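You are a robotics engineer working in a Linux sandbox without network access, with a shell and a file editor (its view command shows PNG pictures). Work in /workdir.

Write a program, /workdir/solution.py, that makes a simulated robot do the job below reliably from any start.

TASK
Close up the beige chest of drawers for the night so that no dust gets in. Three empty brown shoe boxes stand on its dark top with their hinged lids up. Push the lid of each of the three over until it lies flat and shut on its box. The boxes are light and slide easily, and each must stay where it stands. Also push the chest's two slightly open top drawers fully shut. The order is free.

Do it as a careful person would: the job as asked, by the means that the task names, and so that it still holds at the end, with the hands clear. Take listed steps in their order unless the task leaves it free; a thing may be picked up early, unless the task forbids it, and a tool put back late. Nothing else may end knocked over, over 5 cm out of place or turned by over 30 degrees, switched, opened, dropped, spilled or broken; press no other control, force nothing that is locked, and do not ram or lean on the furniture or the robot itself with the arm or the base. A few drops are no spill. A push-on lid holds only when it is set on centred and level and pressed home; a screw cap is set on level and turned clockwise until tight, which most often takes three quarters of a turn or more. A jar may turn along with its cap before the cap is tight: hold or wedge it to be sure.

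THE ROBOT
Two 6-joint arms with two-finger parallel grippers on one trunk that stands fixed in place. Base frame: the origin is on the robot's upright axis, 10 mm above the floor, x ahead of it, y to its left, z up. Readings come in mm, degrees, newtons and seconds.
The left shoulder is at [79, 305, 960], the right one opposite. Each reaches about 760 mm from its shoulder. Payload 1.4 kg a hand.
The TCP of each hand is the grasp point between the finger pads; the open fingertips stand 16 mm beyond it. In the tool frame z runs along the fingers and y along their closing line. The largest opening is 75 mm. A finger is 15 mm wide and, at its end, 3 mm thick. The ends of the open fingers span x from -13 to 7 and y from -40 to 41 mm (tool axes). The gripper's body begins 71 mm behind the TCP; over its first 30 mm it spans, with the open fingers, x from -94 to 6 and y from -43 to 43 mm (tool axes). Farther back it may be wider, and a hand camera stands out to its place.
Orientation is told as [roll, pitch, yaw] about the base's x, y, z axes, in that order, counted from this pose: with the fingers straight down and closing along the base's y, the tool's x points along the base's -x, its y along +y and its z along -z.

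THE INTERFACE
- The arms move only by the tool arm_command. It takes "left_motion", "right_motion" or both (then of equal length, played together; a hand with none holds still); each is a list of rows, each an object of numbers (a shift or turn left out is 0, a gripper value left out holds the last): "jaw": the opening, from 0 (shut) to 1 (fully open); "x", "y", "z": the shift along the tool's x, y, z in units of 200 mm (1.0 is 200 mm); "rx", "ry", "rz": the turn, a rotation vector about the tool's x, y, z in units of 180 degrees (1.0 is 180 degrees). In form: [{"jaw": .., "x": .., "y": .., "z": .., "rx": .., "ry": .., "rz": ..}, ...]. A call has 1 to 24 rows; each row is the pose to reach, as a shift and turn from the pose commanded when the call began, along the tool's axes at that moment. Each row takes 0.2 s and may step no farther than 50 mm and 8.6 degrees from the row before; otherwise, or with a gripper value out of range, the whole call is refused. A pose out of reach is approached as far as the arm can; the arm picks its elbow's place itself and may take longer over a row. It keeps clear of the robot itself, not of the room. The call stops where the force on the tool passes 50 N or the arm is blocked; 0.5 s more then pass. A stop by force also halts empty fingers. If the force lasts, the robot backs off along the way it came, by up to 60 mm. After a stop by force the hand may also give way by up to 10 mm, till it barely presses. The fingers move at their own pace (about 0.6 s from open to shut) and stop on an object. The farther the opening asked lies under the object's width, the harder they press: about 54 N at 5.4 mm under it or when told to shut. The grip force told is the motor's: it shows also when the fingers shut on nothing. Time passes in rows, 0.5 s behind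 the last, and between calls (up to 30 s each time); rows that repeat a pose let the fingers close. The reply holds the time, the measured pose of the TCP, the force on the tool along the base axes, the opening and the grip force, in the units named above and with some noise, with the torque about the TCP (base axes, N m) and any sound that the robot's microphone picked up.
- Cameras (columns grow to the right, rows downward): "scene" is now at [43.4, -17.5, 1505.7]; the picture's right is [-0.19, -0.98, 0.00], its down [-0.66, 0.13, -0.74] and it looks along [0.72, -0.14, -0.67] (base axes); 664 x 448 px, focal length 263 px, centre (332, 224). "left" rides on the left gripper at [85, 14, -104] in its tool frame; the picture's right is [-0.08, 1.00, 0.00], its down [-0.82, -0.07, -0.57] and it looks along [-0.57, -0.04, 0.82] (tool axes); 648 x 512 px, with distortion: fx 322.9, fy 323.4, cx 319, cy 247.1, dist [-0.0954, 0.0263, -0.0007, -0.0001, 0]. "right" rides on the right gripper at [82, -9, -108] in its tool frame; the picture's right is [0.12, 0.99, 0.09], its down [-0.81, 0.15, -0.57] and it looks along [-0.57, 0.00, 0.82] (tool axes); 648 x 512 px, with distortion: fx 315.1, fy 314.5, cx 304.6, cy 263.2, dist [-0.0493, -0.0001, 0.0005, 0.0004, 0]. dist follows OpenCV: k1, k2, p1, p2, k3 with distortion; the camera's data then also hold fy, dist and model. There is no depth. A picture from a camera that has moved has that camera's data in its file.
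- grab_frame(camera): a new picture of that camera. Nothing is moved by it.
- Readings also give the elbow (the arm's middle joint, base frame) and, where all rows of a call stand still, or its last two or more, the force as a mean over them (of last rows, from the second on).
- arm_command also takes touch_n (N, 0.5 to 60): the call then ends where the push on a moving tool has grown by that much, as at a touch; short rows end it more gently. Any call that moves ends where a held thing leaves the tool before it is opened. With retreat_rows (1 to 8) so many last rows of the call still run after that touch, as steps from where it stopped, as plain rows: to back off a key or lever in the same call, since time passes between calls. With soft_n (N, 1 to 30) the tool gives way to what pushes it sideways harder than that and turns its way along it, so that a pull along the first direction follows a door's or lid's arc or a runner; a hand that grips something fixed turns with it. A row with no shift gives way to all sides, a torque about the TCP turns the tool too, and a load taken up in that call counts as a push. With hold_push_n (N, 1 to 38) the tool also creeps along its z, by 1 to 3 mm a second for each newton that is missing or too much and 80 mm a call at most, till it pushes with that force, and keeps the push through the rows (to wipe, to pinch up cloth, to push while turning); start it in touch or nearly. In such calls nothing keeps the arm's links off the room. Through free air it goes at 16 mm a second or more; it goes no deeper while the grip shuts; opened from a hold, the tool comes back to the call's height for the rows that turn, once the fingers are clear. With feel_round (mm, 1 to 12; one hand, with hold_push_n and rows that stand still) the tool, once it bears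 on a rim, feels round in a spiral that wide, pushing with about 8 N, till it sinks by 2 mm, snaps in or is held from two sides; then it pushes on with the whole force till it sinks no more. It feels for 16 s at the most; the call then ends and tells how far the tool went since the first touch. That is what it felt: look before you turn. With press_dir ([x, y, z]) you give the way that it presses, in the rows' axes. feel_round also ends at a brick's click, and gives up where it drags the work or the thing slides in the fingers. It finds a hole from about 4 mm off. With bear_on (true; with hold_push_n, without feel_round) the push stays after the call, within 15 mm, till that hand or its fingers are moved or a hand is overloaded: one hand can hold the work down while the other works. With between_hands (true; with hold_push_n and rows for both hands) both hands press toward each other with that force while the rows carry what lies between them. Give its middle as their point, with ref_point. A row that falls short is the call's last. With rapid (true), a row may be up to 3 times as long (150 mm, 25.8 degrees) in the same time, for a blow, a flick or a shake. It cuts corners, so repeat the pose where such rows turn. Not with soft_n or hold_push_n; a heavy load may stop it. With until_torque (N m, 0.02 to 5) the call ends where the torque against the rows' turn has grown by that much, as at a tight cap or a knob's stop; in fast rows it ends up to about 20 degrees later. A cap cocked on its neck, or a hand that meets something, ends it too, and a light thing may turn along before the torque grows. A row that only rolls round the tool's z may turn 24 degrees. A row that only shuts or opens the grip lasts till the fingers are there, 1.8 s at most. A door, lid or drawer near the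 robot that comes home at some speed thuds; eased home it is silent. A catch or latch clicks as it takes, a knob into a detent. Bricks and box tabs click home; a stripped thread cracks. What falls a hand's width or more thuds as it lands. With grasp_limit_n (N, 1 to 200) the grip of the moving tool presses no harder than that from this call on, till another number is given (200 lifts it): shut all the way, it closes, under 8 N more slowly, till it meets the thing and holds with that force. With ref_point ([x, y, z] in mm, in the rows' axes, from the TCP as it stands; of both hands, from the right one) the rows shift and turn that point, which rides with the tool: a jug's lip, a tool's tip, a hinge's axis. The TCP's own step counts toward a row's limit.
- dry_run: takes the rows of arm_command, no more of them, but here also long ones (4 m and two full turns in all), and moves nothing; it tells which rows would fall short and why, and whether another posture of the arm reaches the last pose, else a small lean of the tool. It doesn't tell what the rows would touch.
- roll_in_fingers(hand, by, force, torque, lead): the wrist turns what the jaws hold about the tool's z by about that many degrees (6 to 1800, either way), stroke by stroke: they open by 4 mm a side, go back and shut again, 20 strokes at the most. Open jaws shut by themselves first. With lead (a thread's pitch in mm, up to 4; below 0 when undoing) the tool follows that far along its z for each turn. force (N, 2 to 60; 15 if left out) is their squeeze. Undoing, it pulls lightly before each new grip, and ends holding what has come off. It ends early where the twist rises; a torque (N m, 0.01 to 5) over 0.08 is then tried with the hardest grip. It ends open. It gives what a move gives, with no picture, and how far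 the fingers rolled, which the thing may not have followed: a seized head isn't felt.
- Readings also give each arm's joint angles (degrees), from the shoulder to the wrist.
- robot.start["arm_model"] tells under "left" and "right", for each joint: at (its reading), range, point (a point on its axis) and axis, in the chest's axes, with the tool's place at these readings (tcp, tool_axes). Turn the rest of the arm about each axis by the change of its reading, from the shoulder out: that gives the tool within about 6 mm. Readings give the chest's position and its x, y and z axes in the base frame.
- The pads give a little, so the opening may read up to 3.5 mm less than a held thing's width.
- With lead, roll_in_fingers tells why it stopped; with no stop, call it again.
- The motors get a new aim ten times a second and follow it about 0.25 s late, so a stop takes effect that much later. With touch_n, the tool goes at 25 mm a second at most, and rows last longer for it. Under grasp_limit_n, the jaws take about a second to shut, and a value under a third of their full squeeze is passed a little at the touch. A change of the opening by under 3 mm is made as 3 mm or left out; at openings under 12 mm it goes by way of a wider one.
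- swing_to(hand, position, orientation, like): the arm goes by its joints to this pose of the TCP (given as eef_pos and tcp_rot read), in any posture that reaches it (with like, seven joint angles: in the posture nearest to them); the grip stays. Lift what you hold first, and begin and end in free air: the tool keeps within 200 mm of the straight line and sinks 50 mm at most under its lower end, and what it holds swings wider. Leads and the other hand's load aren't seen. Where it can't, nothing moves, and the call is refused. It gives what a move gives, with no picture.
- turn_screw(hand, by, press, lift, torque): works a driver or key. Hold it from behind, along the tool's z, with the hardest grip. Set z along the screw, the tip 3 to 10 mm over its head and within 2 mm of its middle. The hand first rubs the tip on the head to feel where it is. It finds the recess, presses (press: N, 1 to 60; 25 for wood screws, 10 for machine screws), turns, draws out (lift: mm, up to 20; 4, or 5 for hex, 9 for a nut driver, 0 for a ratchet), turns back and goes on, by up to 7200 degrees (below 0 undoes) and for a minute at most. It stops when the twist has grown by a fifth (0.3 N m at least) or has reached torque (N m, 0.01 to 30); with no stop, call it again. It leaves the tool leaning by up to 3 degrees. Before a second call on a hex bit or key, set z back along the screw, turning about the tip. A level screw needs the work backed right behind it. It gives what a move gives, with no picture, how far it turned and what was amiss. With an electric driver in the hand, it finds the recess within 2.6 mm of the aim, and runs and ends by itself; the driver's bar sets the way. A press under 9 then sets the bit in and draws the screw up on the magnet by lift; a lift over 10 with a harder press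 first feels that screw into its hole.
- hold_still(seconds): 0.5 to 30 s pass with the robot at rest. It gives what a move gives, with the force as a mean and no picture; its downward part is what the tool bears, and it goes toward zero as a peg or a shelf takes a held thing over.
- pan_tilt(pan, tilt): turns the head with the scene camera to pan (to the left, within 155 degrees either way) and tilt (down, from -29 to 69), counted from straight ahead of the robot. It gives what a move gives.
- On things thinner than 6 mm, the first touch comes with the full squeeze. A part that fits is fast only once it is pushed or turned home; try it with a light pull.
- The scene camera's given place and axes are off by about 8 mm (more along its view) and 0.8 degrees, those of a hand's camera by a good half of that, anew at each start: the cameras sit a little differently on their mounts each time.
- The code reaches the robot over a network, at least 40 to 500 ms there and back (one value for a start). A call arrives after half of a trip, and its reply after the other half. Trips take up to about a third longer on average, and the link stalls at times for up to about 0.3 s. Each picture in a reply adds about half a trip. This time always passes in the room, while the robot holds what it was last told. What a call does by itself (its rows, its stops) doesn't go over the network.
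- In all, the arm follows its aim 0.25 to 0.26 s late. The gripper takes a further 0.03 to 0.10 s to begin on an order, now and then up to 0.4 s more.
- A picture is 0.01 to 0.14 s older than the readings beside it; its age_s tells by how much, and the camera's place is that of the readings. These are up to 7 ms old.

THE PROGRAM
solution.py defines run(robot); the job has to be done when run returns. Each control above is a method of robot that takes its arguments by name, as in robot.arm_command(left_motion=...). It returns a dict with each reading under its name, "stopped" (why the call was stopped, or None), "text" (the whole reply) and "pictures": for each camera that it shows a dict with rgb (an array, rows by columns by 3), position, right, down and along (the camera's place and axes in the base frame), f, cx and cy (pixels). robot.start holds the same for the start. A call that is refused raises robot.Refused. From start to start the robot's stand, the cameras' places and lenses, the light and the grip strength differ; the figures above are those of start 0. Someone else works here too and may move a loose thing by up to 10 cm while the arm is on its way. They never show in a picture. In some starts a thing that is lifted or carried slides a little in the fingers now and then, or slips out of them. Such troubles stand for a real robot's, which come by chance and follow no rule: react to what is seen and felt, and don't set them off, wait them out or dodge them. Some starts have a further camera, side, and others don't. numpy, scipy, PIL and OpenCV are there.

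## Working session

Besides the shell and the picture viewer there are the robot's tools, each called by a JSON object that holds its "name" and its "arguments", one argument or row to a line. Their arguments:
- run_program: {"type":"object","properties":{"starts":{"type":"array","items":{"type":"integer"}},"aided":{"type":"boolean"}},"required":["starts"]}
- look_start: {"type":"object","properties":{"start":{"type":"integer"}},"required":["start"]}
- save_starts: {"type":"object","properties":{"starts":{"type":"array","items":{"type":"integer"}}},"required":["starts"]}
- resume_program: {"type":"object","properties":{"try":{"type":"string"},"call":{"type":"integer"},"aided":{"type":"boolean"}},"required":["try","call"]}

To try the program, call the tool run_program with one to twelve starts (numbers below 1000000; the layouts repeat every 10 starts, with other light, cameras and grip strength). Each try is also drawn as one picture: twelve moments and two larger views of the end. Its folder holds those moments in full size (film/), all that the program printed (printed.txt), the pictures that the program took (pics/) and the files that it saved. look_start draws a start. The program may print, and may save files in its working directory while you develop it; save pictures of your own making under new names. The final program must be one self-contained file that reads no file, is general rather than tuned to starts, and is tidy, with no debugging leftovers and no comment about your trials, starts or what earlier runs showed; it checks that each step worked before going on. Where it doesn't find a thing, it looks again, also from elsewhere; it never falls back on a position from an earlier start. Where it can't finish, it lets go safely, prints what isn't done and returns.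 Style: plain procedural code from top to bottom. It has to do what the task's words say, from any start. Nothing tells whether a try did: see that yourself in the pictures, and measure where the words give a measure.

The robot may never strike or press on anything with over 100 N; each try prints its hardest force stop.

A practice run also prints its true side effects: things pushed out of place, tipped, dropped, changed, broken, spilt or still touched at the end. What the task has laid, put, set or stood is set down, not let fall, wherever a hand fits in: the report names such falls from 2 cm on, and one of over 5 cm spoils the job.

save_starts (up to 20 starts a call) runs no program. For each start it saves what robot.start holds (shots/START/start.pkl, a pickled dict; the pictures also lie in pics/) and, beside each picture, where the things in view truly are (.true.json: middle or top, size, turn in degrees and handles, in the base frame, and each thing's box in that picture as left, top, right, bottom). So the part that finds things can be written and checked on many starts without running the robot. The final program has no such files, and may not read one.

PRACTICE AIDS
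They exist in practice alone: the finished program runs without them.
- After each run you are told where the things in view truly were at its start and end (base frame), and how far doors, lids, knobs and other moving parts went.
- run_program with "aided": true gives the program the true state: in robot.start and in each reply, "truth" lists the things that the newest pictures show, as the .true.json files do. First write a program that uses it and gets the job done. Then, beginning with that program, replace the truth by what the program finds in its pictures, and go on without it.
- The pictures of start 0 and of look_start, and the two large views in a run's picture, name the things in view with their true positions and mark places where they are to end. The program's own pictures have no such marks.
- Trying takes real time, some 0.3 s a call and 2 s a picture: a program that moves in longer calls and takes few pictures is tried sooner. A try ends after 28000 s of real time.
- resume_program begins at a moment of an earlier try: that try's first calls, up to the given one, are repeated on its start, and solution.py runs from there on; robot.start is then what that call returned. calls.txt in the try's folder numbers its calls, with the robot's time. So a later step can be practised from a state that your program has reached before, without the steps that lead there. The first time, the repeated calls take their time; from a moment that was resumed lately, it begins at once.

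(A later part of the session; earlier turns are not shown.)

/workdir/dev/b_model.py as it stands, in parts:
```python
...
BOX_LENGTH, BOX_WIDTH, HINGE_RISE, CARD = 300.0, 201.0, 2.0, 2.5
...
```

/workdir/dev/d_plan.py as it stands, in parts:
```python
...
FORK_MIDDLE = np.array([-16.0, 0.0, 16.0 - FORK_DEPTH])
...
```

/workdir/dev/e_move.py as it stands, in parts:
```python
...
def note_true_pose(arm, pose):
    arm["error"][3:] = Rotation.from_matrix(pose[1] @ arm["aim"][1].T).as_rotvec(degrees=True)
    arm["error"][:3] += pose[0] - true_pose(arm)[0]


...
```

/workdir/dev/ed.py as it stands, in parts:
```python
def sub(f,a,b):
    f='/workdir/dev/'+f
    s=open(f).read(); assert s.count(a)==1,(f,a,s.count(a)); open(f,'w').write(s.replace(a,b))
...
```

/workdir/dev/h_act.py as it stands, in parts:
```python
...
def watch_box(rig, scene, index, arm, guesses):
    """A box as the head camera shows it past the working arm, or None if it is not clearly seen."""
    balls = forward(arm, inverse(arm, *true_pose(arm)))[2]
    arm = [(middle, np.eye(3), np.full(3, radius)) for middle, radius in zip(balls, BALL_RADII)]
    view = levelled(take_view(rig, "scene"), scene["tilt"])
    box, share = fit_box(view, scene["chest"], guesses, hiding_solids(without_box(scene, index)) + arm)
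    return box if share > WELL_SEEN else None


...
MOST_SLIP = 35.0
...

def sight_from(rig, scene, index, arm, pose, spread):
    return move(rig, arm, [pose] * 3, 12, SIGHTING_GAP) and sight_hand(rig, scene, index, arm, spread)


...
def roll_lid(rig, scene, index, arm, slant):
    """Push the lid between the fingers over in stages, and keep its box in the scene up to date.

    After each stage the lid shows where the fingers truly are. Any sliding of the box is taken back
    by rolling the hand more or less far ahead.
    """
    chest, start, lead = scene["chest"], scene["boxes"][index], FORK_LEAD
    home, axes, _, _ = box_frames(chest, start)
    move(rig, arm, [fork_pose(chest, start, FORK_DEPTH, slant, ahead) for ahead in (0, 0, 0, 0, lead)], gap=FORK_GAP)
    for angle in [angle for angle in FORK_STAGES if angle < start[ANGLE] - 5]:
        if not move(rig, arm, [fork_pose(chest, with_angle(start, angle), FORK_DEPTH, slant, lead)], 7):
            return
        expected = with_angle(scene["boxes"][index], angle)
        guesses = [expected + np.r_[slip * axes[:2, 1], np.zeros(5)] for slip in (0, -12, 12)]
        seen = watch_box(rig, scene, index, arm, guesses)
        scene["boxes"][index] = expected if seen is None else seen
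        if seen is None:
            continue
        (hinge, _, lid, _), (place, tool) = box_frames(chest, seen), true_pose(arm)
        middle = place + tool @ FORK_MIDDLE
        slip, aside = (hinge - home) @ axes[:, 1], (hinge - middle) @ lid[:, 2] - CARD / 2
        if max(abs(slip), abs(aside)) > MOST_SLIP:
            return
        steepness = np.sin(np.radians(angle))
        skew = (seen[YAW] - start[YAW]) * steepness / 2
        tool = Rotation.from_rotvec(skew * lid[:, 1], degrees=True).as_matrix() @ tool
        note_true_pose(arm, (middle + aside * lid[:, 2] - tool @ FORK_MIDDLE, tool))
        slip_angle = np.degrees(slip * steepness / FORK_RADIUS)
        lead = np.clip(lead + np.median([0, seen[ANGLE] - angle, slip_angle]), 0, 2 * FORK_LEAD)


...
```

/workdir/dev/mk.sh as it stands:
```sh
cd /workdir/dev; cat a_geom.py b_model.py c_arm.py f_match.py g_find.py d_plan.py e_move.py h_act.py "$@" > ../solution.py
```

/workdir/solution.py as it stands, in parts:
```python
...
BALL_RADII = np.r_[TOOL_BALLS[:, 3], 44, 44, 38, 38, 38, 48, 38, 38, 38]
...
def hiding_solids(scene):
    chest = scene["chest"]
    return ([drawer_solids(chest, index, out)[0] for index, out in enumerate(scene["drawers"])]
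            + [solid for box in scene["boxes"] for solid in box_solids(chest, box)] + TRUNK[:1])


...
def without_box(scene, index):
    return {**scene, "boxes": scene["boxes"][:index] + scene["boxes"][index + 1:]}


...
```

```bash
cd /workdir/dev; cat z_log.py truthw.py brief2.py ed.py; python brief2.py '028_*' | head -100
```

```text
# ======== development logging (never part of the final file)
import pickle
np.set_printoptions(precision=1,suppress=True,linewidth=200)
LOG=[];TT={};ST={'tag':'first'};OUT=[]
def say(*a): OUT.append(' '.join(str(x) for x in a))
def upd(r):
    t=r.get('truth') or [];t=t['things'] if isinstance(t,dict) else t
    for x in t: TT[x['name']]=x
def tw():
    try: return true_world(list(TT.values()))
    except Exception: return None
def tstate():
    w=tw()
    if w is None or 'job' not in ST: return ''
    k,i=ST['job'];w0=ST.setdefault('w0',w)
    if k=='shut_drawer': return f"out {w['drawers'][i]:.1f}"
    h0,A,_,_=box_frames(w0['chest'],w0['boxes'][i]);h=box_frames(w0['chest'],w['boxes'][i])[0]
    return f"near {((h-h0)@A)[:2]} yaw {w['boxes'][i][2]-w0['boxes'][i][2]:.1f} lid {w['boxes'][i][3]:.1f} up {w['z'][i]-w0['z'][i]:.0f}"
class Spy:
    def __init__(s,r): s.r=r;s.start=r.start;s.Refused=r.Refused;upd(r.start)
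    def __getattr__(s,n):
        def f(**k):
            r=getattr(s.r,n)(**k);upd(r);rig=ST.get('rig')
            if n=='grab_frame':
                LOG.append({'tag':ST['tag'],'job':ST.get('job'),'cam':k['camera'],'pic':r['pictures'][k['camera']],'truth':list(TT.values()),'reading':{a:v for a,v in rig['reading'].items() if a not in('pictures','truth')},'aim':{a['name']:a['aim'] for a in rig['arms']},'error':{a['name']:a['error'].copy() for a in rig['arms']},'args':copy.deepcopy(ST.get('args'))})
            elif 'out of reach' in r['text']: say('   ! REACH',[l for l in r['text'].split('\n') if 'out of reach' in l],[k for k in r if 'reach' in k])
            elif r.get('stopped') or r.get('heard'): say('   !',n,r.get('stopped'),r.get('heard'))
            return r
        return f
def wrap(name,pre=None,post=None):
    f=globals()[name]
    def g(*a,**k):
        if pre: pre(*a,**k)
        r=f(*a,**k)
        if post: post(r,*a,**k)
        return r
    globals()[name]=g
wrap('evidence',None,lambda r,*a:ST.update(ev=np.array(r)*[1,100]))
wrap('park',lambda rig,s:ST.update(rig=rig,quiet=True),lambda r,*a:(ST.update(quiet=False),r or say('PARK FAILED')))
for _n in('shut_drawer','press_lid','tip_lid'): wrap(_n,lambda rig,sc,i,at,n=_n:(ST.update(job=(n,i),sc=copy.deepcopy(sc)),say(n,i,at,'t',round(rig['reading']['clock']),tstate())),lambda r,rig,sc,i,at,n=_n:say('=',n,i,ST.get('hand'),tstate()))
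def _mv(r,rig,h,poses,*a,**k):
    if ST.get('quiet'): return
    arm=h;h=ST['hand']=arm['name'];rd=rig['reading']
    say('   mv',tstate(),'gap',rd[h+'_finger_gap'],'F',np.array(rd[h+'_contact_force']),'lag',read_pose(rd,h)[0]-arm['aim'][0],np.array(rd[h+'_joint angles']).round())
wrap('move',None,_mv)
def _lk(r,rig,sc,find):
    w=tw()
    say(' look',None if r is None else (r['drawers'],np.array(r['boxes'])[:,3]),'true',w and (w['drawers'],np.array(w['boxes'])[:,3]))
wrap('look',lambda rig,sc,find:ST.update(tag='aimed' if find is find_boxes else 'look',args=sc),_lk)
def _wb(r,rig,sc,i,h,g):
    if r is None: return say('  watch None',ST['ev'],'| true',tstate())
    b=ST['sc']['boxes'][i];h0,A,_,_=box_frames(sc['chest'],b);hg,_,lid,_=box_frames(sc['chest'],r);p,t=true_pose(h)
    say('  watch',((hg-h0)@A)[:2],np.array([r[2]-b[2],r[3]]),ST['ev'],'aside',round((hg-p-t@FORK_MIDDLE)@lid[:,2]-CARD/2,1),'| true',tstate())
wrap('watch_box',lambda rig,*a:ST.update(tag='watch',args=a),_wb)
wrap('sight_hand',lambda rig,*a:ST.update(tag='sight',args=a,p0=true_pose(a[2])),lambda r,rig,c,b,h,s:say('  sight',r,ST['ev'],'err',h['error'],'moved',true_pose(h)[0]-ST['p0'][0]))
_run=run
def run(robot):
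    try: _run(Spy(robot))
    finally:
        pickle.dump(LOG,open('log.pkl','wb'));open('trace.txt','w').write('\n'.join(OUT)+'\n')
        w=tw()
        if w and 'w0' in ST: print('END',w['drawers'],np.array(w['boxes'])[:,3],'moved',np.linalg.norm((np.array(w['boxes'])-ST['w0']['boxes'])[:,:2],axis=1),'yaw',(np.array(w['boxes'])-ST['w0']['boxes'])[:,2])
def true_world(T):
    """world; w['floor'] must be put in FLOOR for exact heights"""
    d=[[t for t in T if n+' column first' in t['name']][0] for n in ('first','second')]
    h1,h2=[np.array(x['handles'][0]) for x in d]
    u=-unit(np.array(d[0]['axis']))
    for _ in range(2):
        v=unit(h1-h2+np.array(d[0]['centre'])-d[1]['centre']+2*u*(d[0]['now']-d[1]['now']));u=np.array([v[1],-v[0],0])
    s=d[0]['shut_open'][1]/420
    o=(h1+h2)/2+u*((d[0]['now']+d[1]['now'])/2+HANDLE_OUT*s)
    L=[[t for t in T if n in t['name']][0] for n in ('five','six','seven')]
    top=np.mean([L[0]['pivot'][2]-110*s,L[2]['pivot'][2]-126*s])
    w={'chest':np.array([o[0],o[1],np.degrees(np.arctan2(u[1],u[0])),s]),'floor':top-1000*s,'drawers':np.array([x['now'] for x in d]),'boxes':[],'z':[l['pivot'][2] for l in L]}
    for l,sg,H in zip(L,(1,1,-1),(110-HINGE_RISE,110-HINGE_RISE,126-HINGE_RISE)):
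        a=unit(np.array(l['axis']))*sg
        c=np.array(l['pivot'])+np.cross(UP,a)*sg*BOX_WIDTH/2*s
        w['boxes'].append(np.array([c[0],c[1],np.degrees(np.arctan2(a[1],a[0])),l['now'],H,1.0,sg]))
    return w
import sys,re,glob
for d in sorted(sum((glob.glob('/workdir/runs/'+p) for p in sys.argv[1:]),[])):
    print('##',d.split('/')[-1]);job='';mv=[]
    for l in open(d+'/trace.txt'):
        l=re.sub(r' +',' ',l.rstrip()).replace('[ ','[').replace(' ]',']')
        m=re.search(r'near \[(\S+) (\S+)\] yaw (\S+) lid (\S+) up (\S+)',l)
        st=m and '{3:.0f}°({0:.0f},{1:.0f},{2:.0f})'.format(*map(float,m.groups())).replace('-0,','0,').replace('-0)','0)')+(f'^{m[5]}' if abs(float(m[5]))>1 else '')
        if re.match('tip_lid|press_lid|shut_dr',l): job=' '.join(l.split()[:3]);mv=[]
        elif l.startswith('= '):
            if not(job.startswith('shut') and job.endswith('0') and '0.0' in l): print(job,l.split()[3][0],*mv,l[-9:] if job.startswith('shut') else '')
        elif l.startswith(' sight'):
            x=re.search(r'\[\S+ (\S+)\] err \[(.*?)\]',l);mv.append(('S' if 'True' in l else 'SFAIL')+f"{float(x[1]):.0f}"+('' if any(k[0]=='S' for k in mv) else str([round(float(v)) for v in x[2].split()[:3]]).replace(' ','')))
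        elif l.startswith(' watch None'): mv.append('wNone')
        elif l.startswith(' mv') and st and st not in mv: mv.append(st)
        elif 'FAIL' in l or l.startswith(' look None') or (l.startswith(' !') and 'None thud' not in l): print(l[:170])
def sub(f,a,b):
    f='/workdir/dev/'+f
    s=open(f).read(); assert s.count(a)==1,(f,a,s.count(a)); open(f,'w').write(s.replace(a,b))
def between(f,a,b,new):
    f='/workdir/dev/'+f
    s=open(f).read(); i=s.index(a); j=s.index(b,i) if b else len(s); open(f,'w').write(s[:i]+new+s[j:])
## 028_start2010
tip_lid 0 0 l 85°(0,0,0) S96[-28,9,0] S89 75°(1,-6,-2) 71°(-2,13,-5) 48°(-5,1,-2) 40°(-9,9,-3) 30°(-9,10,-4) 29°(-9,10,-4) 
tip_lid 1 0 r 90°(0,0,0) S97[2,2,-3] S98 90°(0,-2,1) 80°(-1,-1,0) 65°(-2,3,-1) 51°(-4,4,-2) 39°(-3,2,-1)^3 39°(-3,1,-1) 31°(-3,1,-1) 
tip_lid 2 0 r 93°(5,0,-1) S97[0,1,-7] S100 93°(5,3,0) 80°(7,7,1) 65°(7,3,1) 51°(5,4,2) 36°(5,3,2) 31°(5,3,2) 
press_lid 0 0 l 29°(-9,10,-4) -0°(-2,8,-3) -0°(-4,7,-3) -0°(-5,8,-3) 
press_lid 1 0 r 31°(-3,1,-1) -0°(-3,1,-1) 
press_lid 2 0 r 31°(5,3,2) -0°(6,2,2) -0°(8,2,2) 
## 028_start26
tip_lid 0 0 l 87°(0,0,0) S96[-9,6,-3] S99 87°(0,2,-1) 78°(-1,-4,-2) 64°(-6,-2,-2) 55°(-9,10,-4) 34°(-12,4,-3) 
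tip_lid 1 0 l 86°(0,0,0) S96[-4,-2,-1] S96 86°(1,0,0) 82°(1,5,-1)^3 66°(0,6,-2)^3 52°(-1,7,-2)^3 40°(-4,8,-3)^4 40°(-4,6,-3) 34°(-4,8,-4) 
tip_lid 2 0 r 80°(0,0,0) S96[25,-2,-16] S99 65°(-3,0,3) 52°(-4,6,3) 37°(-4,6,2) 37°(-5,7,2) 34°(-8,10,3) 34°(-7,10,3) 34°(-12,12,4) 
press_lid 0 0 l 34°(-12,4,-3) -0°(-13,4,-3) -0°(-12,4,-3) 
press_lid 1 0 l 34°(-4,8,-4) -0°(-4,6,-3) -0°(-2,6,-3) 
press_lid 2 0 l 34°(-12,12,4) -0°(-12,13,4) 
## 028_start27
tip_lid 0 0 r 92°(0,0,0) S96[-11,15,-5] S96 86°(0,-16,1) 76°(0,-14,0) 58°(-1,-13,0) 45°(-1,-13,0) 36°(-1,-13,0) 30°(-1,-13,0) 
tip_lid 1 0 r 91°(0,0,0) S96[-12,6,-3] S96 74°(-1,-13,0) 59°(-2,-13,0) 44°(-4,-3,-2) 32°(-7,1,-2) 28°(-7,1,-2) 
tip_lid 2 0 r 80°(0,0,0) S92[-20,0,-5] S97 80°(0,-2,-1) 60°(-3,-18,1) 47°(-3,-18,1) 33°(-3,-18,1) 25°(-3,-18,1) 
press_lid 0 0 r 30°(-1,-13,0) -0°(-1,-13,0) 
press_lid 1 0 r 28°(-7,1,-2) -0°(-7,1,-2) 
press_lid 2 0 r 25°(-3,-18,1) -0°(-3,-18,1) 
## 028_start2909
tip_lid 0 0 l 90°(0,0,0) S97[-42,6,9] S100 90°(0,3,-1) 78°(-1,-2,-2) 64°(-5,0,-2) 50°(-10,4,-2) 39°(-14,0,-3) 34°(-14,0,-3) 
tip_lid 1 0 r 102°(0,0,0) S95[4,-4,5] S93 102°(0,-1,0) 81°(1,2,-1) 67°(-1,6,-2) 50°(-1,2,-2) 37°(0,2,-2) 30°(0,3,-2) 
tip_lid 2 0 r 93°(0,0,0) S95[3,2,8] S94 93°(0,4,1) 81°(2,11,2) 65°(-1,7,3) 50°(-2,3,2) 37°(-2,4,2)^3 37°(-2,2,2) 28°(-2,2,2) 
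press_lid 0 0 l 34°(-14,0,-3) -0°(-14,0,-3) -0°(-12,0,-3) 
press_lid 1 0 r 30°(0,3,-2) -0°(0,1,-2) -0°(1,2,-2) 
press_lid 2 0 r 28°(-2,2,2) -0°(-2,2,2) -0°(-1,2,2) 
## 028_start41
tip_lid 0 0 l 97°(0,0,0) S96[11,4,-3] S98 97°(0,-2,0) 77°(-9,-12,-4)^6 69°(-14,-5,-5)^5 51°(-16,-3,-6)^8 35°(-15,1,-6)^14 33°(-16,-6,-6) 28°(-16,-6,-6) 28°(-17,-6,-6) 
tip_lid 1 0 l 96°(0,0,0) S97[11,-8,-3] S94 82°(-11,8,-5) 62°(-17,-2,-3) 52°(-22,6,-5) 33°(-30,-3,-4) 32°(-30,-3,-4) 
tip_lid 2 0 l 88°(0,0,0) S93[11,-3,-5] S96 88°(0,-2,-1) 77°(-5,-11,3) 66°(-7,-7,3)^8 48°(-8,-6,4)^8 wNone 33°(-8,-3,4)^10 wNone 32°(-9,-10,4) 27°(-9,-10,4) 26°(-9,-10,4) 
press_lid 0 0 l 28°(-17,-6,-6) -0°(-17,-6,-6) 
press_lid 1 0 l 32°(-30,-3,-4) -0°(-30,-3,-4) 
press_lid 2 0 l 26°(-9,-10,4) -0°(-9,-10,4) 
## 028_start44
tip_lid 0 0 l 91°(0,0,0) S97[-5,18,-3] S98 91°(0,-3,1) 79°(0,-4,1) 63°(0,-4,1) 48°(0,-4,1) 37°(0,-4,1) 29°(0,-4,1) 
tip_lid 1 0 l 89°(0,0,0) S98[-4,12,-6] S98 89°(0,-1,1) 80°(1,-2,1) 62°(1,-2,1) 48°(1,-2,1) 36°(1,-2,1) 31°(1,-2,1) 
tip_lid 2 0 l 93°(0,0,0) S96[-2,13,-6] S98 93°(1,-2,-1) 80°(1,-3,-1) 63°(1,-3,-1) 50°(1,-3,-1) 37°(1,-3,-1) 30°(1,-3,-1) 
press_lid 0 0 l 29°(0,-4,1) -0°(0,-4,1) 
press_lid 1 0 l 31°(1,-2,1) -0°(1,-2,1) 
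press_lid 2 0 l 30°(1,-3,-1) -0°(1,-2,-1) 
## 028_start48
tip_lid 0 0 l 86°(0,0,0) S95[-6,12,6] S99 75°(0,-8,1) 74°(-8,22,-4) 45°(-9,-7,1) 36°(-12,-14,-1) 35°(-12,-14,-1) 32°(-12,-14,-1) 
tip_lid 1 0 l 96°(0,0,0) S95[-5,0,6] S97 96°(1,4,-1) 82°(-3,6,-2) 68°(-5,13,-3) 43°(-4,-21,2) 36°(-7,-14,1) 33°(-8,-15,1) 
tip_lid 2 0 r 100°(0,0,0) S97[11,4,-14] S99 100°(0,-3,-1) 83°(0,4,3) 65°(-1,3,3) 50°(0,3,2) 38°(-2,3,2)^3 38°(-2,1,2) 34°(-2,1,2) 
press_lid 0 0 l 32°(-12,-14,-1) -0°(-12,-14,-1) 
press_lid 1 0 r 33°(-8,-15,1) -0°(-7,-14,1) 
press_lid 2 0 r 34°(-2,1,2) -0°(-2,1,2) 
## 028_start53
tip_lid 0 0 l 108°(0,0,0) S97[-12,1,6] S94 108°(0,-3,1) 99°(0,-3,1) 78°(-1,-1,0) 63°(-1,1,-1) 51°(-1,0,0)^3 39°(0,2,-1)^3 39°(0,0,-1) 30°(0,0,-1) 
tip_lid 1 0 l 90°(0,0,0) S98[-13,-6,4] S92 90°(0,-1,0) 83°(0,10,-2) 65°(-1,3,-2) 50°(-1,3,-2) 36°(-2,2,-2) 30°(-2,2,-2) 
tip_lid 2 0 l 93°(0,0,0) S96[-16,0,3] S98 92°(0,0,0) 79°(1,0,1) 64°(0,2,1) 50°(0,2,1) 37°(0,2,1) 32°(0,2,1) 30°(0,2,1) 
press_lid 0 0 l 30°(0,0,-1) -0°(0,1,-1) 
press_lid 1 0 l 30°(-2,2,-2) -0°(1,2,-2) 
press_lid 2 0 l 30°(0,2,1) -0°(0,2,1) -0°(1,2,1) -0°(8,6,1) 
```

```bash
cd /workdir/dev; sh mk.sh; cp ../solution.py final_v3.txt; mkdir -p old3; cp a_geom.py b_model.py c_arm.py f_match.py g_find.py d_plan.py e_move.py h_act.py old3/
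python - <<'E'
from ed import *
sub('h_act.py','''        slip, aside = (hinge - home) @ axes[:, 1], (hinge - middle) @ lid[:, 2] - CARD / 2
        if max(abs(slip), abs(aside)) > MOST_SLIP:
''','''        creep, slip, _ = (hinge - home) @ axes
        aside = (hinge - middle) @ lid[:, 2] - CARD / 2
        if max(abs(creep), abs(slip), abs(aside)) > MOST_SLIP:
''')
sub('h_act.py','''        note_true_pose(arm, (middle + aside * lid[:, 2] - tool @ FORK_MIDDLE, tool))
''','''        note_true_pose(arm, (middle + lid @ [np.clip(creep, -8, 8), 0, aside] - tool @ FORK_MIDDLE, tool))
''')
E
sh mk.sh truthw.py z_log.py; grep -A22 'tip_lid 1 0' ../runs/028_start41/trace.txt | cut -c1-220; for s in 41 48 27 26 2909 2010; do grep END ../runs/028_start$s/printed.txt; done
```

```text
tip_lid 1 0 t 122 near [0. 0.] yaw 0.0 lid 96.0 up 0
   mv near [0. 0.] yaw 0.0 lid 96.0 up 0 gap 0.0 F [ 1.5 -1.5  0.5] lag [ 0.1  0.  -0.4] [ 49. -31.   0. 113.  35. 126.   6.]
   mv near [0. 0.] yaw 0.0 lid 96.0 up 0 gap 65.9 F [ 0.4 -0.5  1.2] lag [ 0.3  0.6 -0. ] [ 49. -31.   0. 113.  35. 126.   6.]
  sight True [205.   96.6] err [11.4 -8.4 -3.2 -3.9 -0.8  2.9] moved [ 5.2 -8.3 -7.8]
   mv near [0. 0.] yaw 0.0 lid 96.0 up 0 gap 65.9 F [-0.8 -0.9  1.8] lag [-0.2 -0.6  3.4] [ 42. -34.   0. 130.  -4. 117.  -9.]
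  sight True [88.  94.5] err [ 6.3 -5.4  6.  -5.  -0.   1.3] moved [-6.6 -2.6  7.9]
  watch [-0.5  0.1] [-0.  96.8] [85.  87.3] aside -1.8 | true near [0. 0.] yaw 0.0 lid 96.0 up 0
   mv near [0. 0.] yaw 0.0 lid 96.0 up 0 gap 36.7 F [-3.6  1.2 -1.9] lag [-2.3  1.  -5.8] [ 35. -20.   0. 127. -14. 111. -11.]
   mv near [0. 0.] yaw 0.0 lid 96.0 up 0 gap 21.8 F [-3.4  0.6 -2.2] lag [-2.5  0.6 -5.3] [ 33. -16.   0. 124. -16. 110. -11.]
   mv near [0. 0.] yaw 0.0 lid 96.0 up 0 gap 7.4 F [-2.6  0.2 -2.1] lag [-1.3 -0.5 -3.4] [ 33. -16.   0. 123. -16. 109.  -6.]
   mv near [-11.    8.3] yaw -4.7 lid 82.2 up 0 gap 7.4 F [ 3.2 -2.6  1.9] lag [ 0.3 -4.1  4.5] [ 24. -18.   0. 125. -16. 100.  11.]
  watch [-10.6   8.5] [-4.6 83. ] [57.  84.1] aside -1.1 | true near [-11.    8.3] yaw -4.7 lid 82.2 up 0
   mv near [-17.1  -2.2] yaw -3.1 lid 61.9 up 0 gap 7.8 F [ 2.2 -1.8  1.6] lag [ 0.5 -4.3  3.3] [ 16. -19.   0. 128. -19.  95.  29.]
  watch [-16.3  -2.1] [-3.1 62.9] [69.  87.6] aside -2.1 | true near [-17.1  -2.2] yaw -3.1 lid 61.9 up 0
   mv near [-22.4   6.1] yaw -5.3 lid 51.8 up 0 gap 7.8 F [-0.2 -1.9  3.6] lag [ 0.1 -5.   7.1] [ 11. -19.   0. 132. -23.  91.  42.]
  watch [-21.9   6. ] [-4.9 52.8] [92.  97.3] aside 0.5 | true near [-22.6   7.5] yaw -5.4 lid 51.7 up 0
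   mv near [-30.   -2.6] yaw -3.6 lid 33.2 up 0 gap 6.2 F [-1.1 -0.3  0.7] lag [-1.5 -1.7  6.1] [  6. -18.   0. 137. -27.  88.  56.]
  watch [-30.   -2.4] [-3.6 34.1] [82.  95.5] aside -6.2 | true near [-30.   -2.6] yaw -3.6 lid 33.2 up 0
   mv near [-30.   -2.6] yaw -3.6 lid 33.2 up 0 gap 22.2 F [ 1.5 -1.7  0.5] lag [ 2.2 -0.3  3. ] [  3. -22.   0. 138. -23.  82.  51.]
   mv near [-30.   -2.6] yaw -3.6 lid 32.1 up 0 gap 22.2 F [-1.3 -1.5  2.8] lag [ 0.6 -1.2 16.3] [  3. -22.   0. 142. -29.  82.  54.]
   mv near [-30.   -2.6] yaw -3.6 lid 31.9 up 0 gap 37.1 F [ 0.3  0.  -2.7] lag [-0.3 -0.  -3.3] [  3. -22.   0. 142. -26.  82.  54.]
   mv near [-30.   -2.6] yaw -3.6 lid 31.9 up 0 gap 37.1 F [ 2.9 -1.4  0.8] lag [ 1.5 -1.   4. ] [ -3. -45.   0. 150. -12.  76.  54.]
= tip_lid 1 left near [-30.   -2.6] yaw -3.6 lid 31.9 up 0
END [-0. -0.] [-0. -0. -0.] moved [23.6 26.9 21. ] yaw [-6.4 -3.6  4.1]
END [-0. -0.] [-0. -0. -0.] moved [19.3 15.5  3.2] yaw [-0.6  0.6  1.7]
END [-0.  0.] [-0. -0. -0.] moved [13.2  6.5 20.9] yaw [ 0.  -2.3  1.1]
END [-0. -0.] [-0. -0. -0.] moved [8.  4.1 8.2] yaw [-3.4 -3.4  3.5]
END [-0. -0.] [-0. -0. -0.] moved [11.   4.4  3. ] yaw [-3.4 -1.7  1.8]
END [-0. -0.] [-0. -0. -0.] moved [ 0.6  2.3 11.2] yaw [-3.1 -1.1  1.7]
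```

{"name": "run_program", "arguments": {
  "starts": [41,48,2909,26,2010],
  "aided": true
}}

```text
start 41: the program ran to its end; ended at 300 s after 144 calls; force stops 0; side effects: none; picture: runs/029_start41/film.png
truly, at the start (base frame, mm): size thirty-five praia box lid middle [610.0, 347.0, 1176.0], turned to 97.0 degrees (shut 0.0, open 165.0); size thirty-seven praia box lid middle [581.0, 21.0, 1192.0], turned to 87.6 degrees (shut 0.0, open 165.0); size thirty-six praia box lid middle [569.0, 92.0, 1177.0], turned to 96.0 degrees (shut 0.0, open 165.0); insole chest second column first drawer middle [557.0, -43.0, 796.0], slid to 57.3 (shut 0.0, open 401.0); insole chest first column first drawer middle [612.0, 419.0, 796.0], slid to 57.3 (shut 0.0, open 401.0); shoe box middle [591.0, 195.0, 1010.0], turned 168.0 degrees; shoe box middle [620.0, 453.0, 1010.0], turned 174.0 degrees; soda crystals tub middle [583.0, -324.0, 1018.0], turned 29.0 degrees; lid middle [583.0, -324.0, 1077.0], turned 29.0 degrees; insole middle [578.0, 308.0, 743.0], turned 172.0 degrees; insole chest third column first drawer middle [558.0, -513.0, 796.0], slid to 0.0 (shut 0.0, open 401.0); insole middle [592.0, 422.0, 743.0], turned 172.0 degrees; insole middle [550.0, 73.0, 743.0], turned 174.0 degrees; shoe box middle [564.0, -65.0, 1017.0], turned -11.0 degrees
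truly, at the end (base frame, mm): size thirty-five praia box lid middle [617.0, 455.0, 1060.0], turned to -0.0 degrees (shut 0.0, open 165.0); size thirty-seven praia box lid middle [563.0, -68.0, 1075.0], turned to -0.0 degrees (shut 0.0, open 165.0); size thirty-six praia box lid middle [581.0, 201.0, 1060.0], turned to -0.0 degrees (shut 0.0, open 165.0); insole chest second column first drawer middle [614.0, -50.0, 796.0], slid to -0.0 (shut 0.0, open 401.0); insole chest first column first drawer middle [669.0, 413.0, 796.0], slid to -0.0 (shut 0.0, open 401.0); shoe last middle [-346.0, 482.0, 1022.0], turned -97.0 degrees; shoe last middle [-346.0, 484.0, 1112.0], turned 83.0 degrees
truly, parts that move: size thirty-five praia box lid turns from 0 (shut) to 165 (open) degrees: 97 at the start, -0 to 97 on the way, -0 at the end; size thirty-seven praia box lid turns from 0 (shut) to 165 (open) degrees: 87.6 at the start, -0 to 87.6 on the way, -0 at the end; size thirty-six praia box lid turns from 0 (shut) to 165 (open) degrees: 96 at the start, -0 to 96 on the way, -0 at the end; insole chest second column first drawer slides from 0 (shut) to 401 (open) mm: 57.3 at the start, -0 to 57.3 on the way, -0 at the end; insole chest first column first drawer slides from 0 (shut) to 401 (open) mm: 57.3 at the start, -0 to 57.3 on the way, -0 at the end; insole chest third column first drawer slides from 0 (shut) to 401 (open) mm: 0 at the start, 0 to 0 on the way, 0 at the end; insole chest first column second drawer slides from 0 (shut) to 401 (open) mm: 0 at the start, 0 to 0 on the way, 0 at the end; insole chest second column second drawer slides from 0 (shut) to 401 (open) mm: 0 at the start, 0 to 0 on the way, 0 at the end
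END [-0. -0.] [-0. -0. -0.] moved [18.  18.5 15. ] yaw [-5.8 -1.8  4.1]

start 48: the program ran to its end; ended at 349 s after 150 calls; force stops 0; side effects: none; picture: runs/029_start48/film.png
truly, at the start (base frame, mm): size thirty-five praia box lid middle [659.0, 182.0, 1172.0], turned to 86.0 degrees (shut 0.0, open 165.0); size thirty-seven praia box lid middle [648.0, -153.0, 1186.0], turned to 100.1 degrees (shut 0.0, open 165.0); size thirty-six praia box lid middle [646.0, -102.0, 1172.0], turned to 96.0 degrees (shut 0.0, open 165.0); insole chest second column first drawer middle [652.0, -240.0, 794.0], slid to 56.8 (shut 0.0, open 398.0); insole chest first column first drawer middle [659.0, 222.0, 794.0], slid to 56.8 (shut 0.0, open 398.0); insole middle [630.0, -353.0, 742.0], turned -178.0 degrees; insole middle [632.0, -240.0, 742.0], turned -180.0 degrees; shoe box middle [649.0, -265.0, 1014.0], turned 1.0 degrees; insole middle [641.0, 336.0, 742.0], turned -180.0 degrees; shoe box middle [662.0, 266.0, 1006.0], turned 178.0 degrees; insole middle [639.0, 223.0, 742.0], turned 178.0 degrees; insole middle [634.0, -126.0, 742.0], turned -180.0 degrees; insole middle [637.0, 109.0, 742.0], turned 178.0 degrees; water bottle middle [669.0, -498.0, 1056.0], turned -118.0 degrees
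truly, at the end (base frame, mm): size thirty-five praia box lid middle [659.0, 284.0, 1056.0], turned to -0.0 degrees (shut 0.0, open 165.0); size thirty-seven praia box lid middle [647.0, -282.0, 1071.0], turned to -0.0 degrees (shut 0.0, open 165.0); size thirty-six praia box lid middle [659.0, 20.0, 1056.0], turned to -0.0 degrees (shut 0.0, open 165.0); insole chest second column first drawer middle [709.0, -241.0, 794.0], slid to -0.0 (shut 0.0, open 398.0); insole chest first column first drawer middle [716.0, 222.0, 794.0], slid to -0.0 (shut 0.0, open 398.0)
truly, parts that move: size thirty-five praia box lid turns from 0 (shut) to 165 (open) degrees: 86 at the start, -0 to 86 on the way, -0 at the end; size thirty-seven praia box lid turns from 0 (shut) to 165 (open) degrees: 100.1 at the start, -0 to 100.1 on the way, -0 at the end; size thirty-six praia box lid turns from 0 (shut) to 165 (open) degrees: 96 at the start, -0 to 96 on the way, -0 at the end; insole chest second column first drawer slides from 0 (shut) to 398 (open) mm: 56.8 at the start, -0 to 56.8 on the way, -0 at the end; insole chest first column first drawer slides from 0 (shut) to 398 (open) mm: 56.8 at the start, -0 to 56.8 on the way, -0 at the end; insole chest first column second drawer slides from 0 (shut) to 398 (open) mm: 0 at the start, 0 to 0 on the way, 0 at the end; insole chest second column second drawer slides from 0 (shut) to 398 (open) mm: 0 at the start, 0 to 0 on the way, 0 at the end
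END [-0. -0.] [-0. -0. -0.] moved [3.  4.4 3.5] yaw [ 0.  -2.9  3.4]

start 2909: the program ran to its end; ended at 304 s after 147 calls; force stops 0; side effects: none; picture: runs/029_start2909/film.png
truly, at the start (base frame, mm): size thirty-five praia box lid middle [574.0, 206.0, 1171.0], turned to 89.9 degrees (shut 0.0, open 165.0); size thirty-seven praia box lid middle [572.0, -143.0, 1186.0], turned to 93.0 degrees (shut 0.0, open 165.0); size thirty-six praia box lid middle [584.0, -89.0, 1169.0], turned to 101.8 degrees (shut 0.0, open 165.0); insole chest second column first drawer middle [579.0, -206.0, 789.0], slid to 57.4 (shut 0.0, open 402.0); insole chest first column first drawer middle [575.0, 260.0, 789.0], slid to 57.4 (shut 0.0, open 402.0); insole middle [559.0, -322.0, 736.0], turned -177.0 degrees; shoe box middle [578.0, -241.0, 1011.0], turned 4.0 degrees; insole middle [558.0, -207.0, 736.0], turned -179.0 degrees; shoe box middle [573.0, 299.0, 1003.0], turned -180.0 degrees; insole middle [557.0, -92.0, 736.0], turned -178.0 degrees; insole middle [553.0, 375.0, 736.0], turned -178.0 degrees
truly, at the end (base frame, mm): size thirty-five praia box lid middle [582.0, 319.0, 1053.0], turned to -0.0 degrees (shut 0.0, open 165.0); size thirty-seven praia box lid middle [583.0, -256.0, 1068.0], turned to -0.0 degrees (shut 0.0, open 165.0); size thirty-six praia box lid middle [584.0, 44.0, 1053.0], turned to -0.0 degrees (shut 0.0, open 165.0); insole chest second column first drawer middle [636.0, -206.0, 789.0], slid to -0.0 (shut 0.0, open 402.0); insole chest first column first drawer middle [632.0, 261.0, 789.0], slid to -0.0 (shut 0.0, open 402.0)
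truly, parts that move: size thirty-five praia box lid turns from 0 (shut) to 165 (open) degrees: 89.9 at the start, -0 to 89.9 on the way, -0 at the end; size thirty-seven praia box lid turns from 0 (shut) to 165 (open) degrees: 93 at the start, -0 to 93 on the way, -0 at the end; size thirty-six praia box lid turns from 0 (shut) to 165 (open) degrees: 101.8 at the start, -0 to 102.1 on the way, -0 at the end; insole chest second column first drawer slides from 0 (shut) to 402 (open) mm: 57.4 at the start, -0 to 57.4 on the way, -0 at the end; insole chest first column first drawer slides from 0 (shut) to 402 (open) mm: 57.4 at the start, -0 to 57.4 on the way, -0 at the end; insole chest first column second drawer slides from 0 (shut) to 402 (open) mm: 0 at the start, 0 to 0 on the way, 0 at the end; insole chest second column second drawer slides from 0 (shut) to 402 (open) mm: 0 at the start, 0 to 0 on the way, 0 at the end
END [-0. -0.] [-0. -0. -0.] moved [7.  1.3 3.9] yaw [-6.3 -1.7  2.9]

start 26: the program ran to its end; ended at 296 s after 141 calls; force stops 0; side effects: none; picture: runs/029_start26/film.png
truly, at the start (base frame, mm): size thirty-five praia box lid middle [548.0, 464.0, 1143.0], turned to 87.1 degrees (shut 0.0, open 165.0); size thirty-seven praia box lid middle [552.0, 93.0, 1156.0], turned to 79.9 degrees (shut 0.0, open 165.0); size thirty-six praia box lid middle [553.0, 193.0, 1143.0], turned to 85.5 degrees (shut 0.0, open 165.0); insole chest second column first drawer middle [559.0, 55.0, 775.0], slid to 55.4 (shut 0.0, open 388.0); insole chest first column first drawer middle [544.0, 506.0, 775.0], slid to 55.4 (shut 0.0, open 388.0); shoe box middle [542.0, 548.0, 982.0], turned -176.0 degrees; insole chest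 third column first drawer middle [629.0, -393.0, 775.0], slid to 0.0 (shut 0.0, open 388.0); insole middle [542.0, -56.0, 724.0], turned -175.0 degrees; shoe box middle [551.0, 274.0, 982.0], turned -178.0 degrees; shoe box middle [561.0, 23.0, 989.0], turned 8.0 degrees; insole middle [524.0, 505.0, 724.0], turned -179.0 degrees; insole middle [528.0, 394.0, 724.0], turned -179.0 degrees; insole middle [521.0, 616.0, 724.0], turned -177.0 degrees; insole middle [539.0, 55.0, 724.0], turned -177.0 degrees
truly, at the end (base frame, mm): size thirty-five praia box lid middle [543.0, 571.0, 1030.0], turned to -0.0 degrees (shut 0.0, open 165.0); size thirty-seven praia box lid middle [559.0, -2.0, 1045.0], turned to -0.0 degrees (shut 0.0, open 165.0); size thirty-six praia box lid middle [560.0, 293.0, 1030.0], turned to -0.0 degrees (shut 0.0, open 165.0); insole chest second column first drawer middle [614.0, 57.0, 775.0], slid to -0.0 (shut 0.0, open 388.0); insole chest first column first drawer middle [599.0, 507.0, 775.0], slid to -0.0 (shut 0.0, open 388.0)
truly, parts that move: size thirty-five praia box lid turns from 0 (shut) to 165 (open) degrees: 87.1 at the start, -0 to 87.1 on the way, -0 at the end; size thirty-seven praia box lid turns from 0 (shut) to 165 (open) degrees: 79.9 at the start, -0 to 79.9 on the way, -0 at the end; size thirty-six praia box lid turns from 0 (shut) to 165 (open) degrees: 85.5 at the start, -0 to 85.5 on the way, -0 at the end; insole chest second column first drawer slides from 0 (shut) to 388 (open) mm: 55.4 at the start, -0 to 55.4 on the way, -0 at the end; insole chest first column first drawer slides from 0 (shut) to 388 (open) mm: 55.4 at the start, -0 to 55.4 on the way, -0 at the end; insole chest third column first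 drawer slides from 0 (shut) to 388 (open) mm: 0 at the start, 0 to 0 on the way, 0 at the end; insole chest first column second drawer slides from 0 (shut) to 388 (open) mm: 0 at the start, 0 to 0 on the way, 0 at the end; insole chest third column second drawer slides from 0 (shut) to 388 (open) mm: 0 at the start, 0 to 0 on the way, 0 at the end
END [-0. -0.] [-0. -0. -0.] moved [ 6.5  9.5 10.7] yaw [-4.  -5.2  4.7]

start 2010: the program ran to its end; ended at 324 s after 140 calls; force stops 0; side effects: none; picture: runs/029_start2010/film.png
truly, at the start (base frame, mm): size thirty-five praia box lid middle [591.0, 78.0, 1219.0], turned to 85.2 degrees (shut 0.0, open 165.0); size thirty-seven praia box lid middle [546.0, -271.0, 1235.0], turned to 93.0 degrees (shut 0.0, open 165.0); size thirty-six praia box lid middle [575.0, -218.0, 1219.0], turned to 90.1 degrees (shut 0.0, open 165.0); insole chest second column first drawer middle [547.0, -360.0, 820.0], slid to 60.0 (shut 0.0, open 420.0); insole chest first column first drawer middle [605.0, 125.0, 820.0], slid to 60.0 (shut 0.0, open 420.0); soda crystals tub middle [447.0, -615.0, 1053.0], turned -8.0 degrees; lid middle [447.0, -615.0, 1114.0], turned -8.0 degrees; shoe box middle [541.0, -374.0, 1052.0], turned -3.0 degrees; insole middle [512.0, -476.0, 765.0], turned 176.0 degrees; shoe box middle [614.0, 161.0, 1044.0], turned 165.0 degrees; insole middle [526.0, -357.0, 765.0], turned 174.0 degrees; insole middle [598.0, 246.0, 765.0], turned 174.0 degrees
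truly, at the end (base frame, mm): size thirty-five praia box lid middle [615.0, 175.0, 1096.0], turned to -0.0 degrees (shut 0.0, open 165.0); size thirty-seven praia box lid middle [550.0, -389.0, 1112.0], turned to -0.0 degrees (shut 0.0, open 165.0); size thirty-six praia box lid middle [578.0, -101.0, 1096.0], turned to -0.0 degrees (shut 0.0, open 165.0); insole chest second column first drawer middle [607.0, -367.0, 820.0], slid to -0.0 (shut 0.0, open 420.0); insole chest first column first drawer middle [665.0, 118.0, 820.0], slid to -0.0 (shut 0.0, open 420.0); soda crystals tub middle [447.0, -615.0, 1053.0], turned -8.0 degrees; lid middle [447.0, -615.0, 1114.0], turned -8.0 degrees
truly, parts that move: size thirty-five praia box lid turns from 0 (shut) to 165 (open) degrees: 85.2 at the start, -0 to 85.2 on the way, -0 at the end; size thirty-seven praia box lid turns from 0 (shut) to 165 (open) degrees: 93 at the start, -0 to 93 on the way, -0 at the end; size thirty-six praia box lid turns from 0 (shut) to 165 (open) degrees: 90.1 at the start, -0 to 90.2 on the way, -0 at the end; insole chest second column first drawer slides from 0 (shut) to 420 (open) mm: 60 at the start, -0 to 60 on the way, -0 at the end; insole chest first column first drawer slides from 0 (shut) to 420 (open) mm: 60 at the start, -0 to 60 on the way, -0 at the end; insole chest first column second drawer slides from 0 (shut) to 420 (open) mm: 0 at the start, 0 to 0 on the way, 0 at the end; insole chest third column first drawer slides from 0 (shut) to 420 (open) mm: 0 at the start, 0 to 0 on the way, 0 at the end; insole chest second column second drawer slides from 0 (shut) to 420 (open) mm: 0 at the start, 0 to 0 on the way, 0 at the end
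END [-0. -0.] [-0. -0. -0.] moved [5.3 2.2 9.8] yaw [-1.3 -1.1  2.9]
```

```bash
cd /workdir/dev; python brief2.py '029_*' | grep -v '^press'
```

```text
## 029_start2010
tip_lid 0 0 l 85°(0,0,0) S96[-30,10,1] S98 75°(1,-5,-2) 71°(-4,13,-5) 46°(-4,-4,-1) 40°(-5,-1,-1) 28°(-5,-1,-1) 27°(-5,-1,-1) 
tip_lid 1 0 r 90°(0,0,0) S98[1,2,-2] S100 90°(0,-4,1) 81°(0,-1,0) 64°(-1,2,-1) 53°(-2,6,-1) 37°(-1,4,-1) 32°(-1,4,-1) 
tip_lid 2 0 r 93°(2,2,0) S93[0,2,-3] S98 92°(3,2,0) 80°(5,7,2) 65°(1,6,3) 50°(0,4,3) 37°(1,4,3) 31°(1,4,3) 
## 029_start26
tip_lid 0 0 l 87°(0,0,0) S96[-8,7,-3] S98 77°(-2,-7,-2) 64°(-4,0,-2) 55°(-6,12,-3) 40°(-5,15,-4) 33°(-5,16,-4) 
tip_lid 1 0 l 86°(0,0,0) S96[-3,0,-2] S96 77°(1,-3,-1) 66°(-4,6,-3) 53°(-4,14,-5) 38°(-1,11,-4)^2 38°(0,13,-5) 36°(2,14,-5) 
tip_lid 2 0 r 80°(0,0,0) S96[25,-2,-16] S99 65°(-3,-1,4) 51°(1,0,2) 38°(-3,9,3) 38°(-2,11,4) 34°(-6,15,4) 34°(-16,19,5) 
## 029_start2909
tip_lid 0 0 l 90°(0,0,0) S96[-42,5,9] S98 90°(0,-1,0) 76°(-1,-10,0) 64°(-6,0,-1) 52°(-8,2,-3) 43°(-7,9,-4) 43°(-3,16,-6) 32°(-2,19,-6) 32°(-3,19,-6) 
tip_lid 1 0 r 102°(0,0,0) S96[3,-2,7] S96 102°(0,-2,1) 74°(-3,-12,-1) 70°(-4,9,-4) 53°(-4,14,-5) 32°(-2,3,-2)^5 32°(-2,3,-2) 
tip_lid 2 0 r 93°(0,0,0) S96[2,0,7] S96 93°(0,2,0) 80°(-2,5,3) 59°(-3,-5,1) 50°(-5,2,2) 39°(-6,6,3) 28°(-6,6,3) 
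## 029_start41
tip_lid 0 0 l 97°(0,0,0) S94[12,4,-3] S98 97°(0,-2,1) 77°(-15,-6,-5) 67°(-13,1,-5)^10 50°(-14,4,-5)^14 37°(-13,6,-5)^18 35°(-15,-2,-6) 29°(-15,-2,-6) 
tip_lid 1 0 l 96°(0,0,0) S96[12,-7,-1] S95 82°(-11,6,-5) 65°(-18,4,-5) 47°(-15,-10,-2) 35°(-15,-9,-2) 30°(-15,-9,-2) 29°(-15,-9,-2) 
tip_lid 2 0 l 88°(0,0,0) S94[9,-3,-7] S98 88°(0,-1,-1) 76°(-6,-11,3) 68°(-6,-2,3)^14 52°(-6,-1,3)^14 wNone 34°(-7,2,4)^11 wNone 34°(-8,-5,4) 28°(-8,-5,4) 27°(-8,-5,4) 
## 029_start48
tip_lid 0 0 l 86°(0,0,0) S97[-7,13,6] S98 75°(-1,-7,1) 74°(-7,23,-4) 45°(-2,-10,2) 39°(-3,-4,1) 31°(-4,-4,1) 
tip_lid 1 0 l 96°(0,0,0) S94[-8,-1,6] S98 96°(0,3,-1) 80°(-3,2,-1) 63°(-3,-1,-1) 49°(-9,1,-2) 41°(-8,7,-3) 33°(-9,7,-3) 
tip_lid 2 0 r 100°(0,0,0) S97[11,4,-13] S91 100°(0,-1,0) 74°(-1,-10,2) 63°(-7,1,2) 50°(-9,-1,2) 40°(-10,5,3) 40°(-9,6,3) 31°(-9,8,3) 
```

```bash
cd /workdir/dev; python - <<'E'
from ed import *
sub('h_act.py','''    After each stage the lid shows where the fingers truly are. Any sliding of the box is taken back
    by rolling the hand more or less far ahead.
''','''    After each stage the lid shows where the fingers truly are, so the next one takes back any creep of the box
    along its length. A slip to the side is taken back by rolling the hand more or less far ahead.
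''')
sub('h_act.py','''def sight_from(rig, scene, index, arm, pose, spread):
''','''def sight_from(rig, scene, index, arm, pose, spread):
    """Come to rest at the pose with open fingers and sight the hand against a box. False if either fails."""
''')
sub('h_act.py','''    arm = [(middle, np.eye(3), np.full(3, radius)) for middle, radius in zip(balls, BALL_RADII)]
''','''    links = [(middle, np.eye(3), np.full(3, radius)) for middle, radius in zip(balls, BALL_RADII)]
''')
sub('h_act.py','hiding_solids(without_box(scene, index)) + arm)','hiding_solids(without_box(scene, index)) + links)')
E
sh mk.sh; cd ..; python - <<'E'
import ast,collections,re
s=open('solution.py').read();t=ast.parse(s)
print('lines',s.count('\n'),'max len',max(map(len,s.split('\n'))))
loads=collections.Counter(n.id for n in ast.walk(t) if isinstance(n,ast.Name) and isinstance(n.ctx,ast.Load))
for n in t.body:
    names=[n.name] if isinstance(n,ast.FunctionDef) else [x.id for x in ast.walk(n) if isinstance(x,ast.Name) and isinstance(x.ctx,ast.Store)]
    for x in names:
        if not loads[x] and x!='run': print('unused global',x)
for f in ast.walk(t):
    if isinstance(f,ast.FunctionDef):
        L={n.id for n in ast.walk(f) if isinstance(n,ast.Name) and isinstance(n.ctx,ast.Load)}
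        S={n.id for n in ast.walk(f) if isinstance(n,ast.Name) and isinstance(n.ctx,ast.Store)}|{a.arg for a in f.args.args}
        for x in S-L-{'_'}: print('unused local',f.name,x)
print([m for m in re.findall(r'.*(?:truth|open\(|pickle|trial|print).*',s)])
E
md5sum solution.py; cp solution.py dev/final_v4.txt
```

```text
lines 1187 max len 120
['        print("Not done: the drawers and lids are untouched, as I could not get a clear view of them.")', '            print("Stopped: I could not get a clear view to check the last step.")', '        print(f"Not done: {name} was not seen to be shut.")']
60dce6f1d0a13cf09316ec93f0b62caa  solution.py
```

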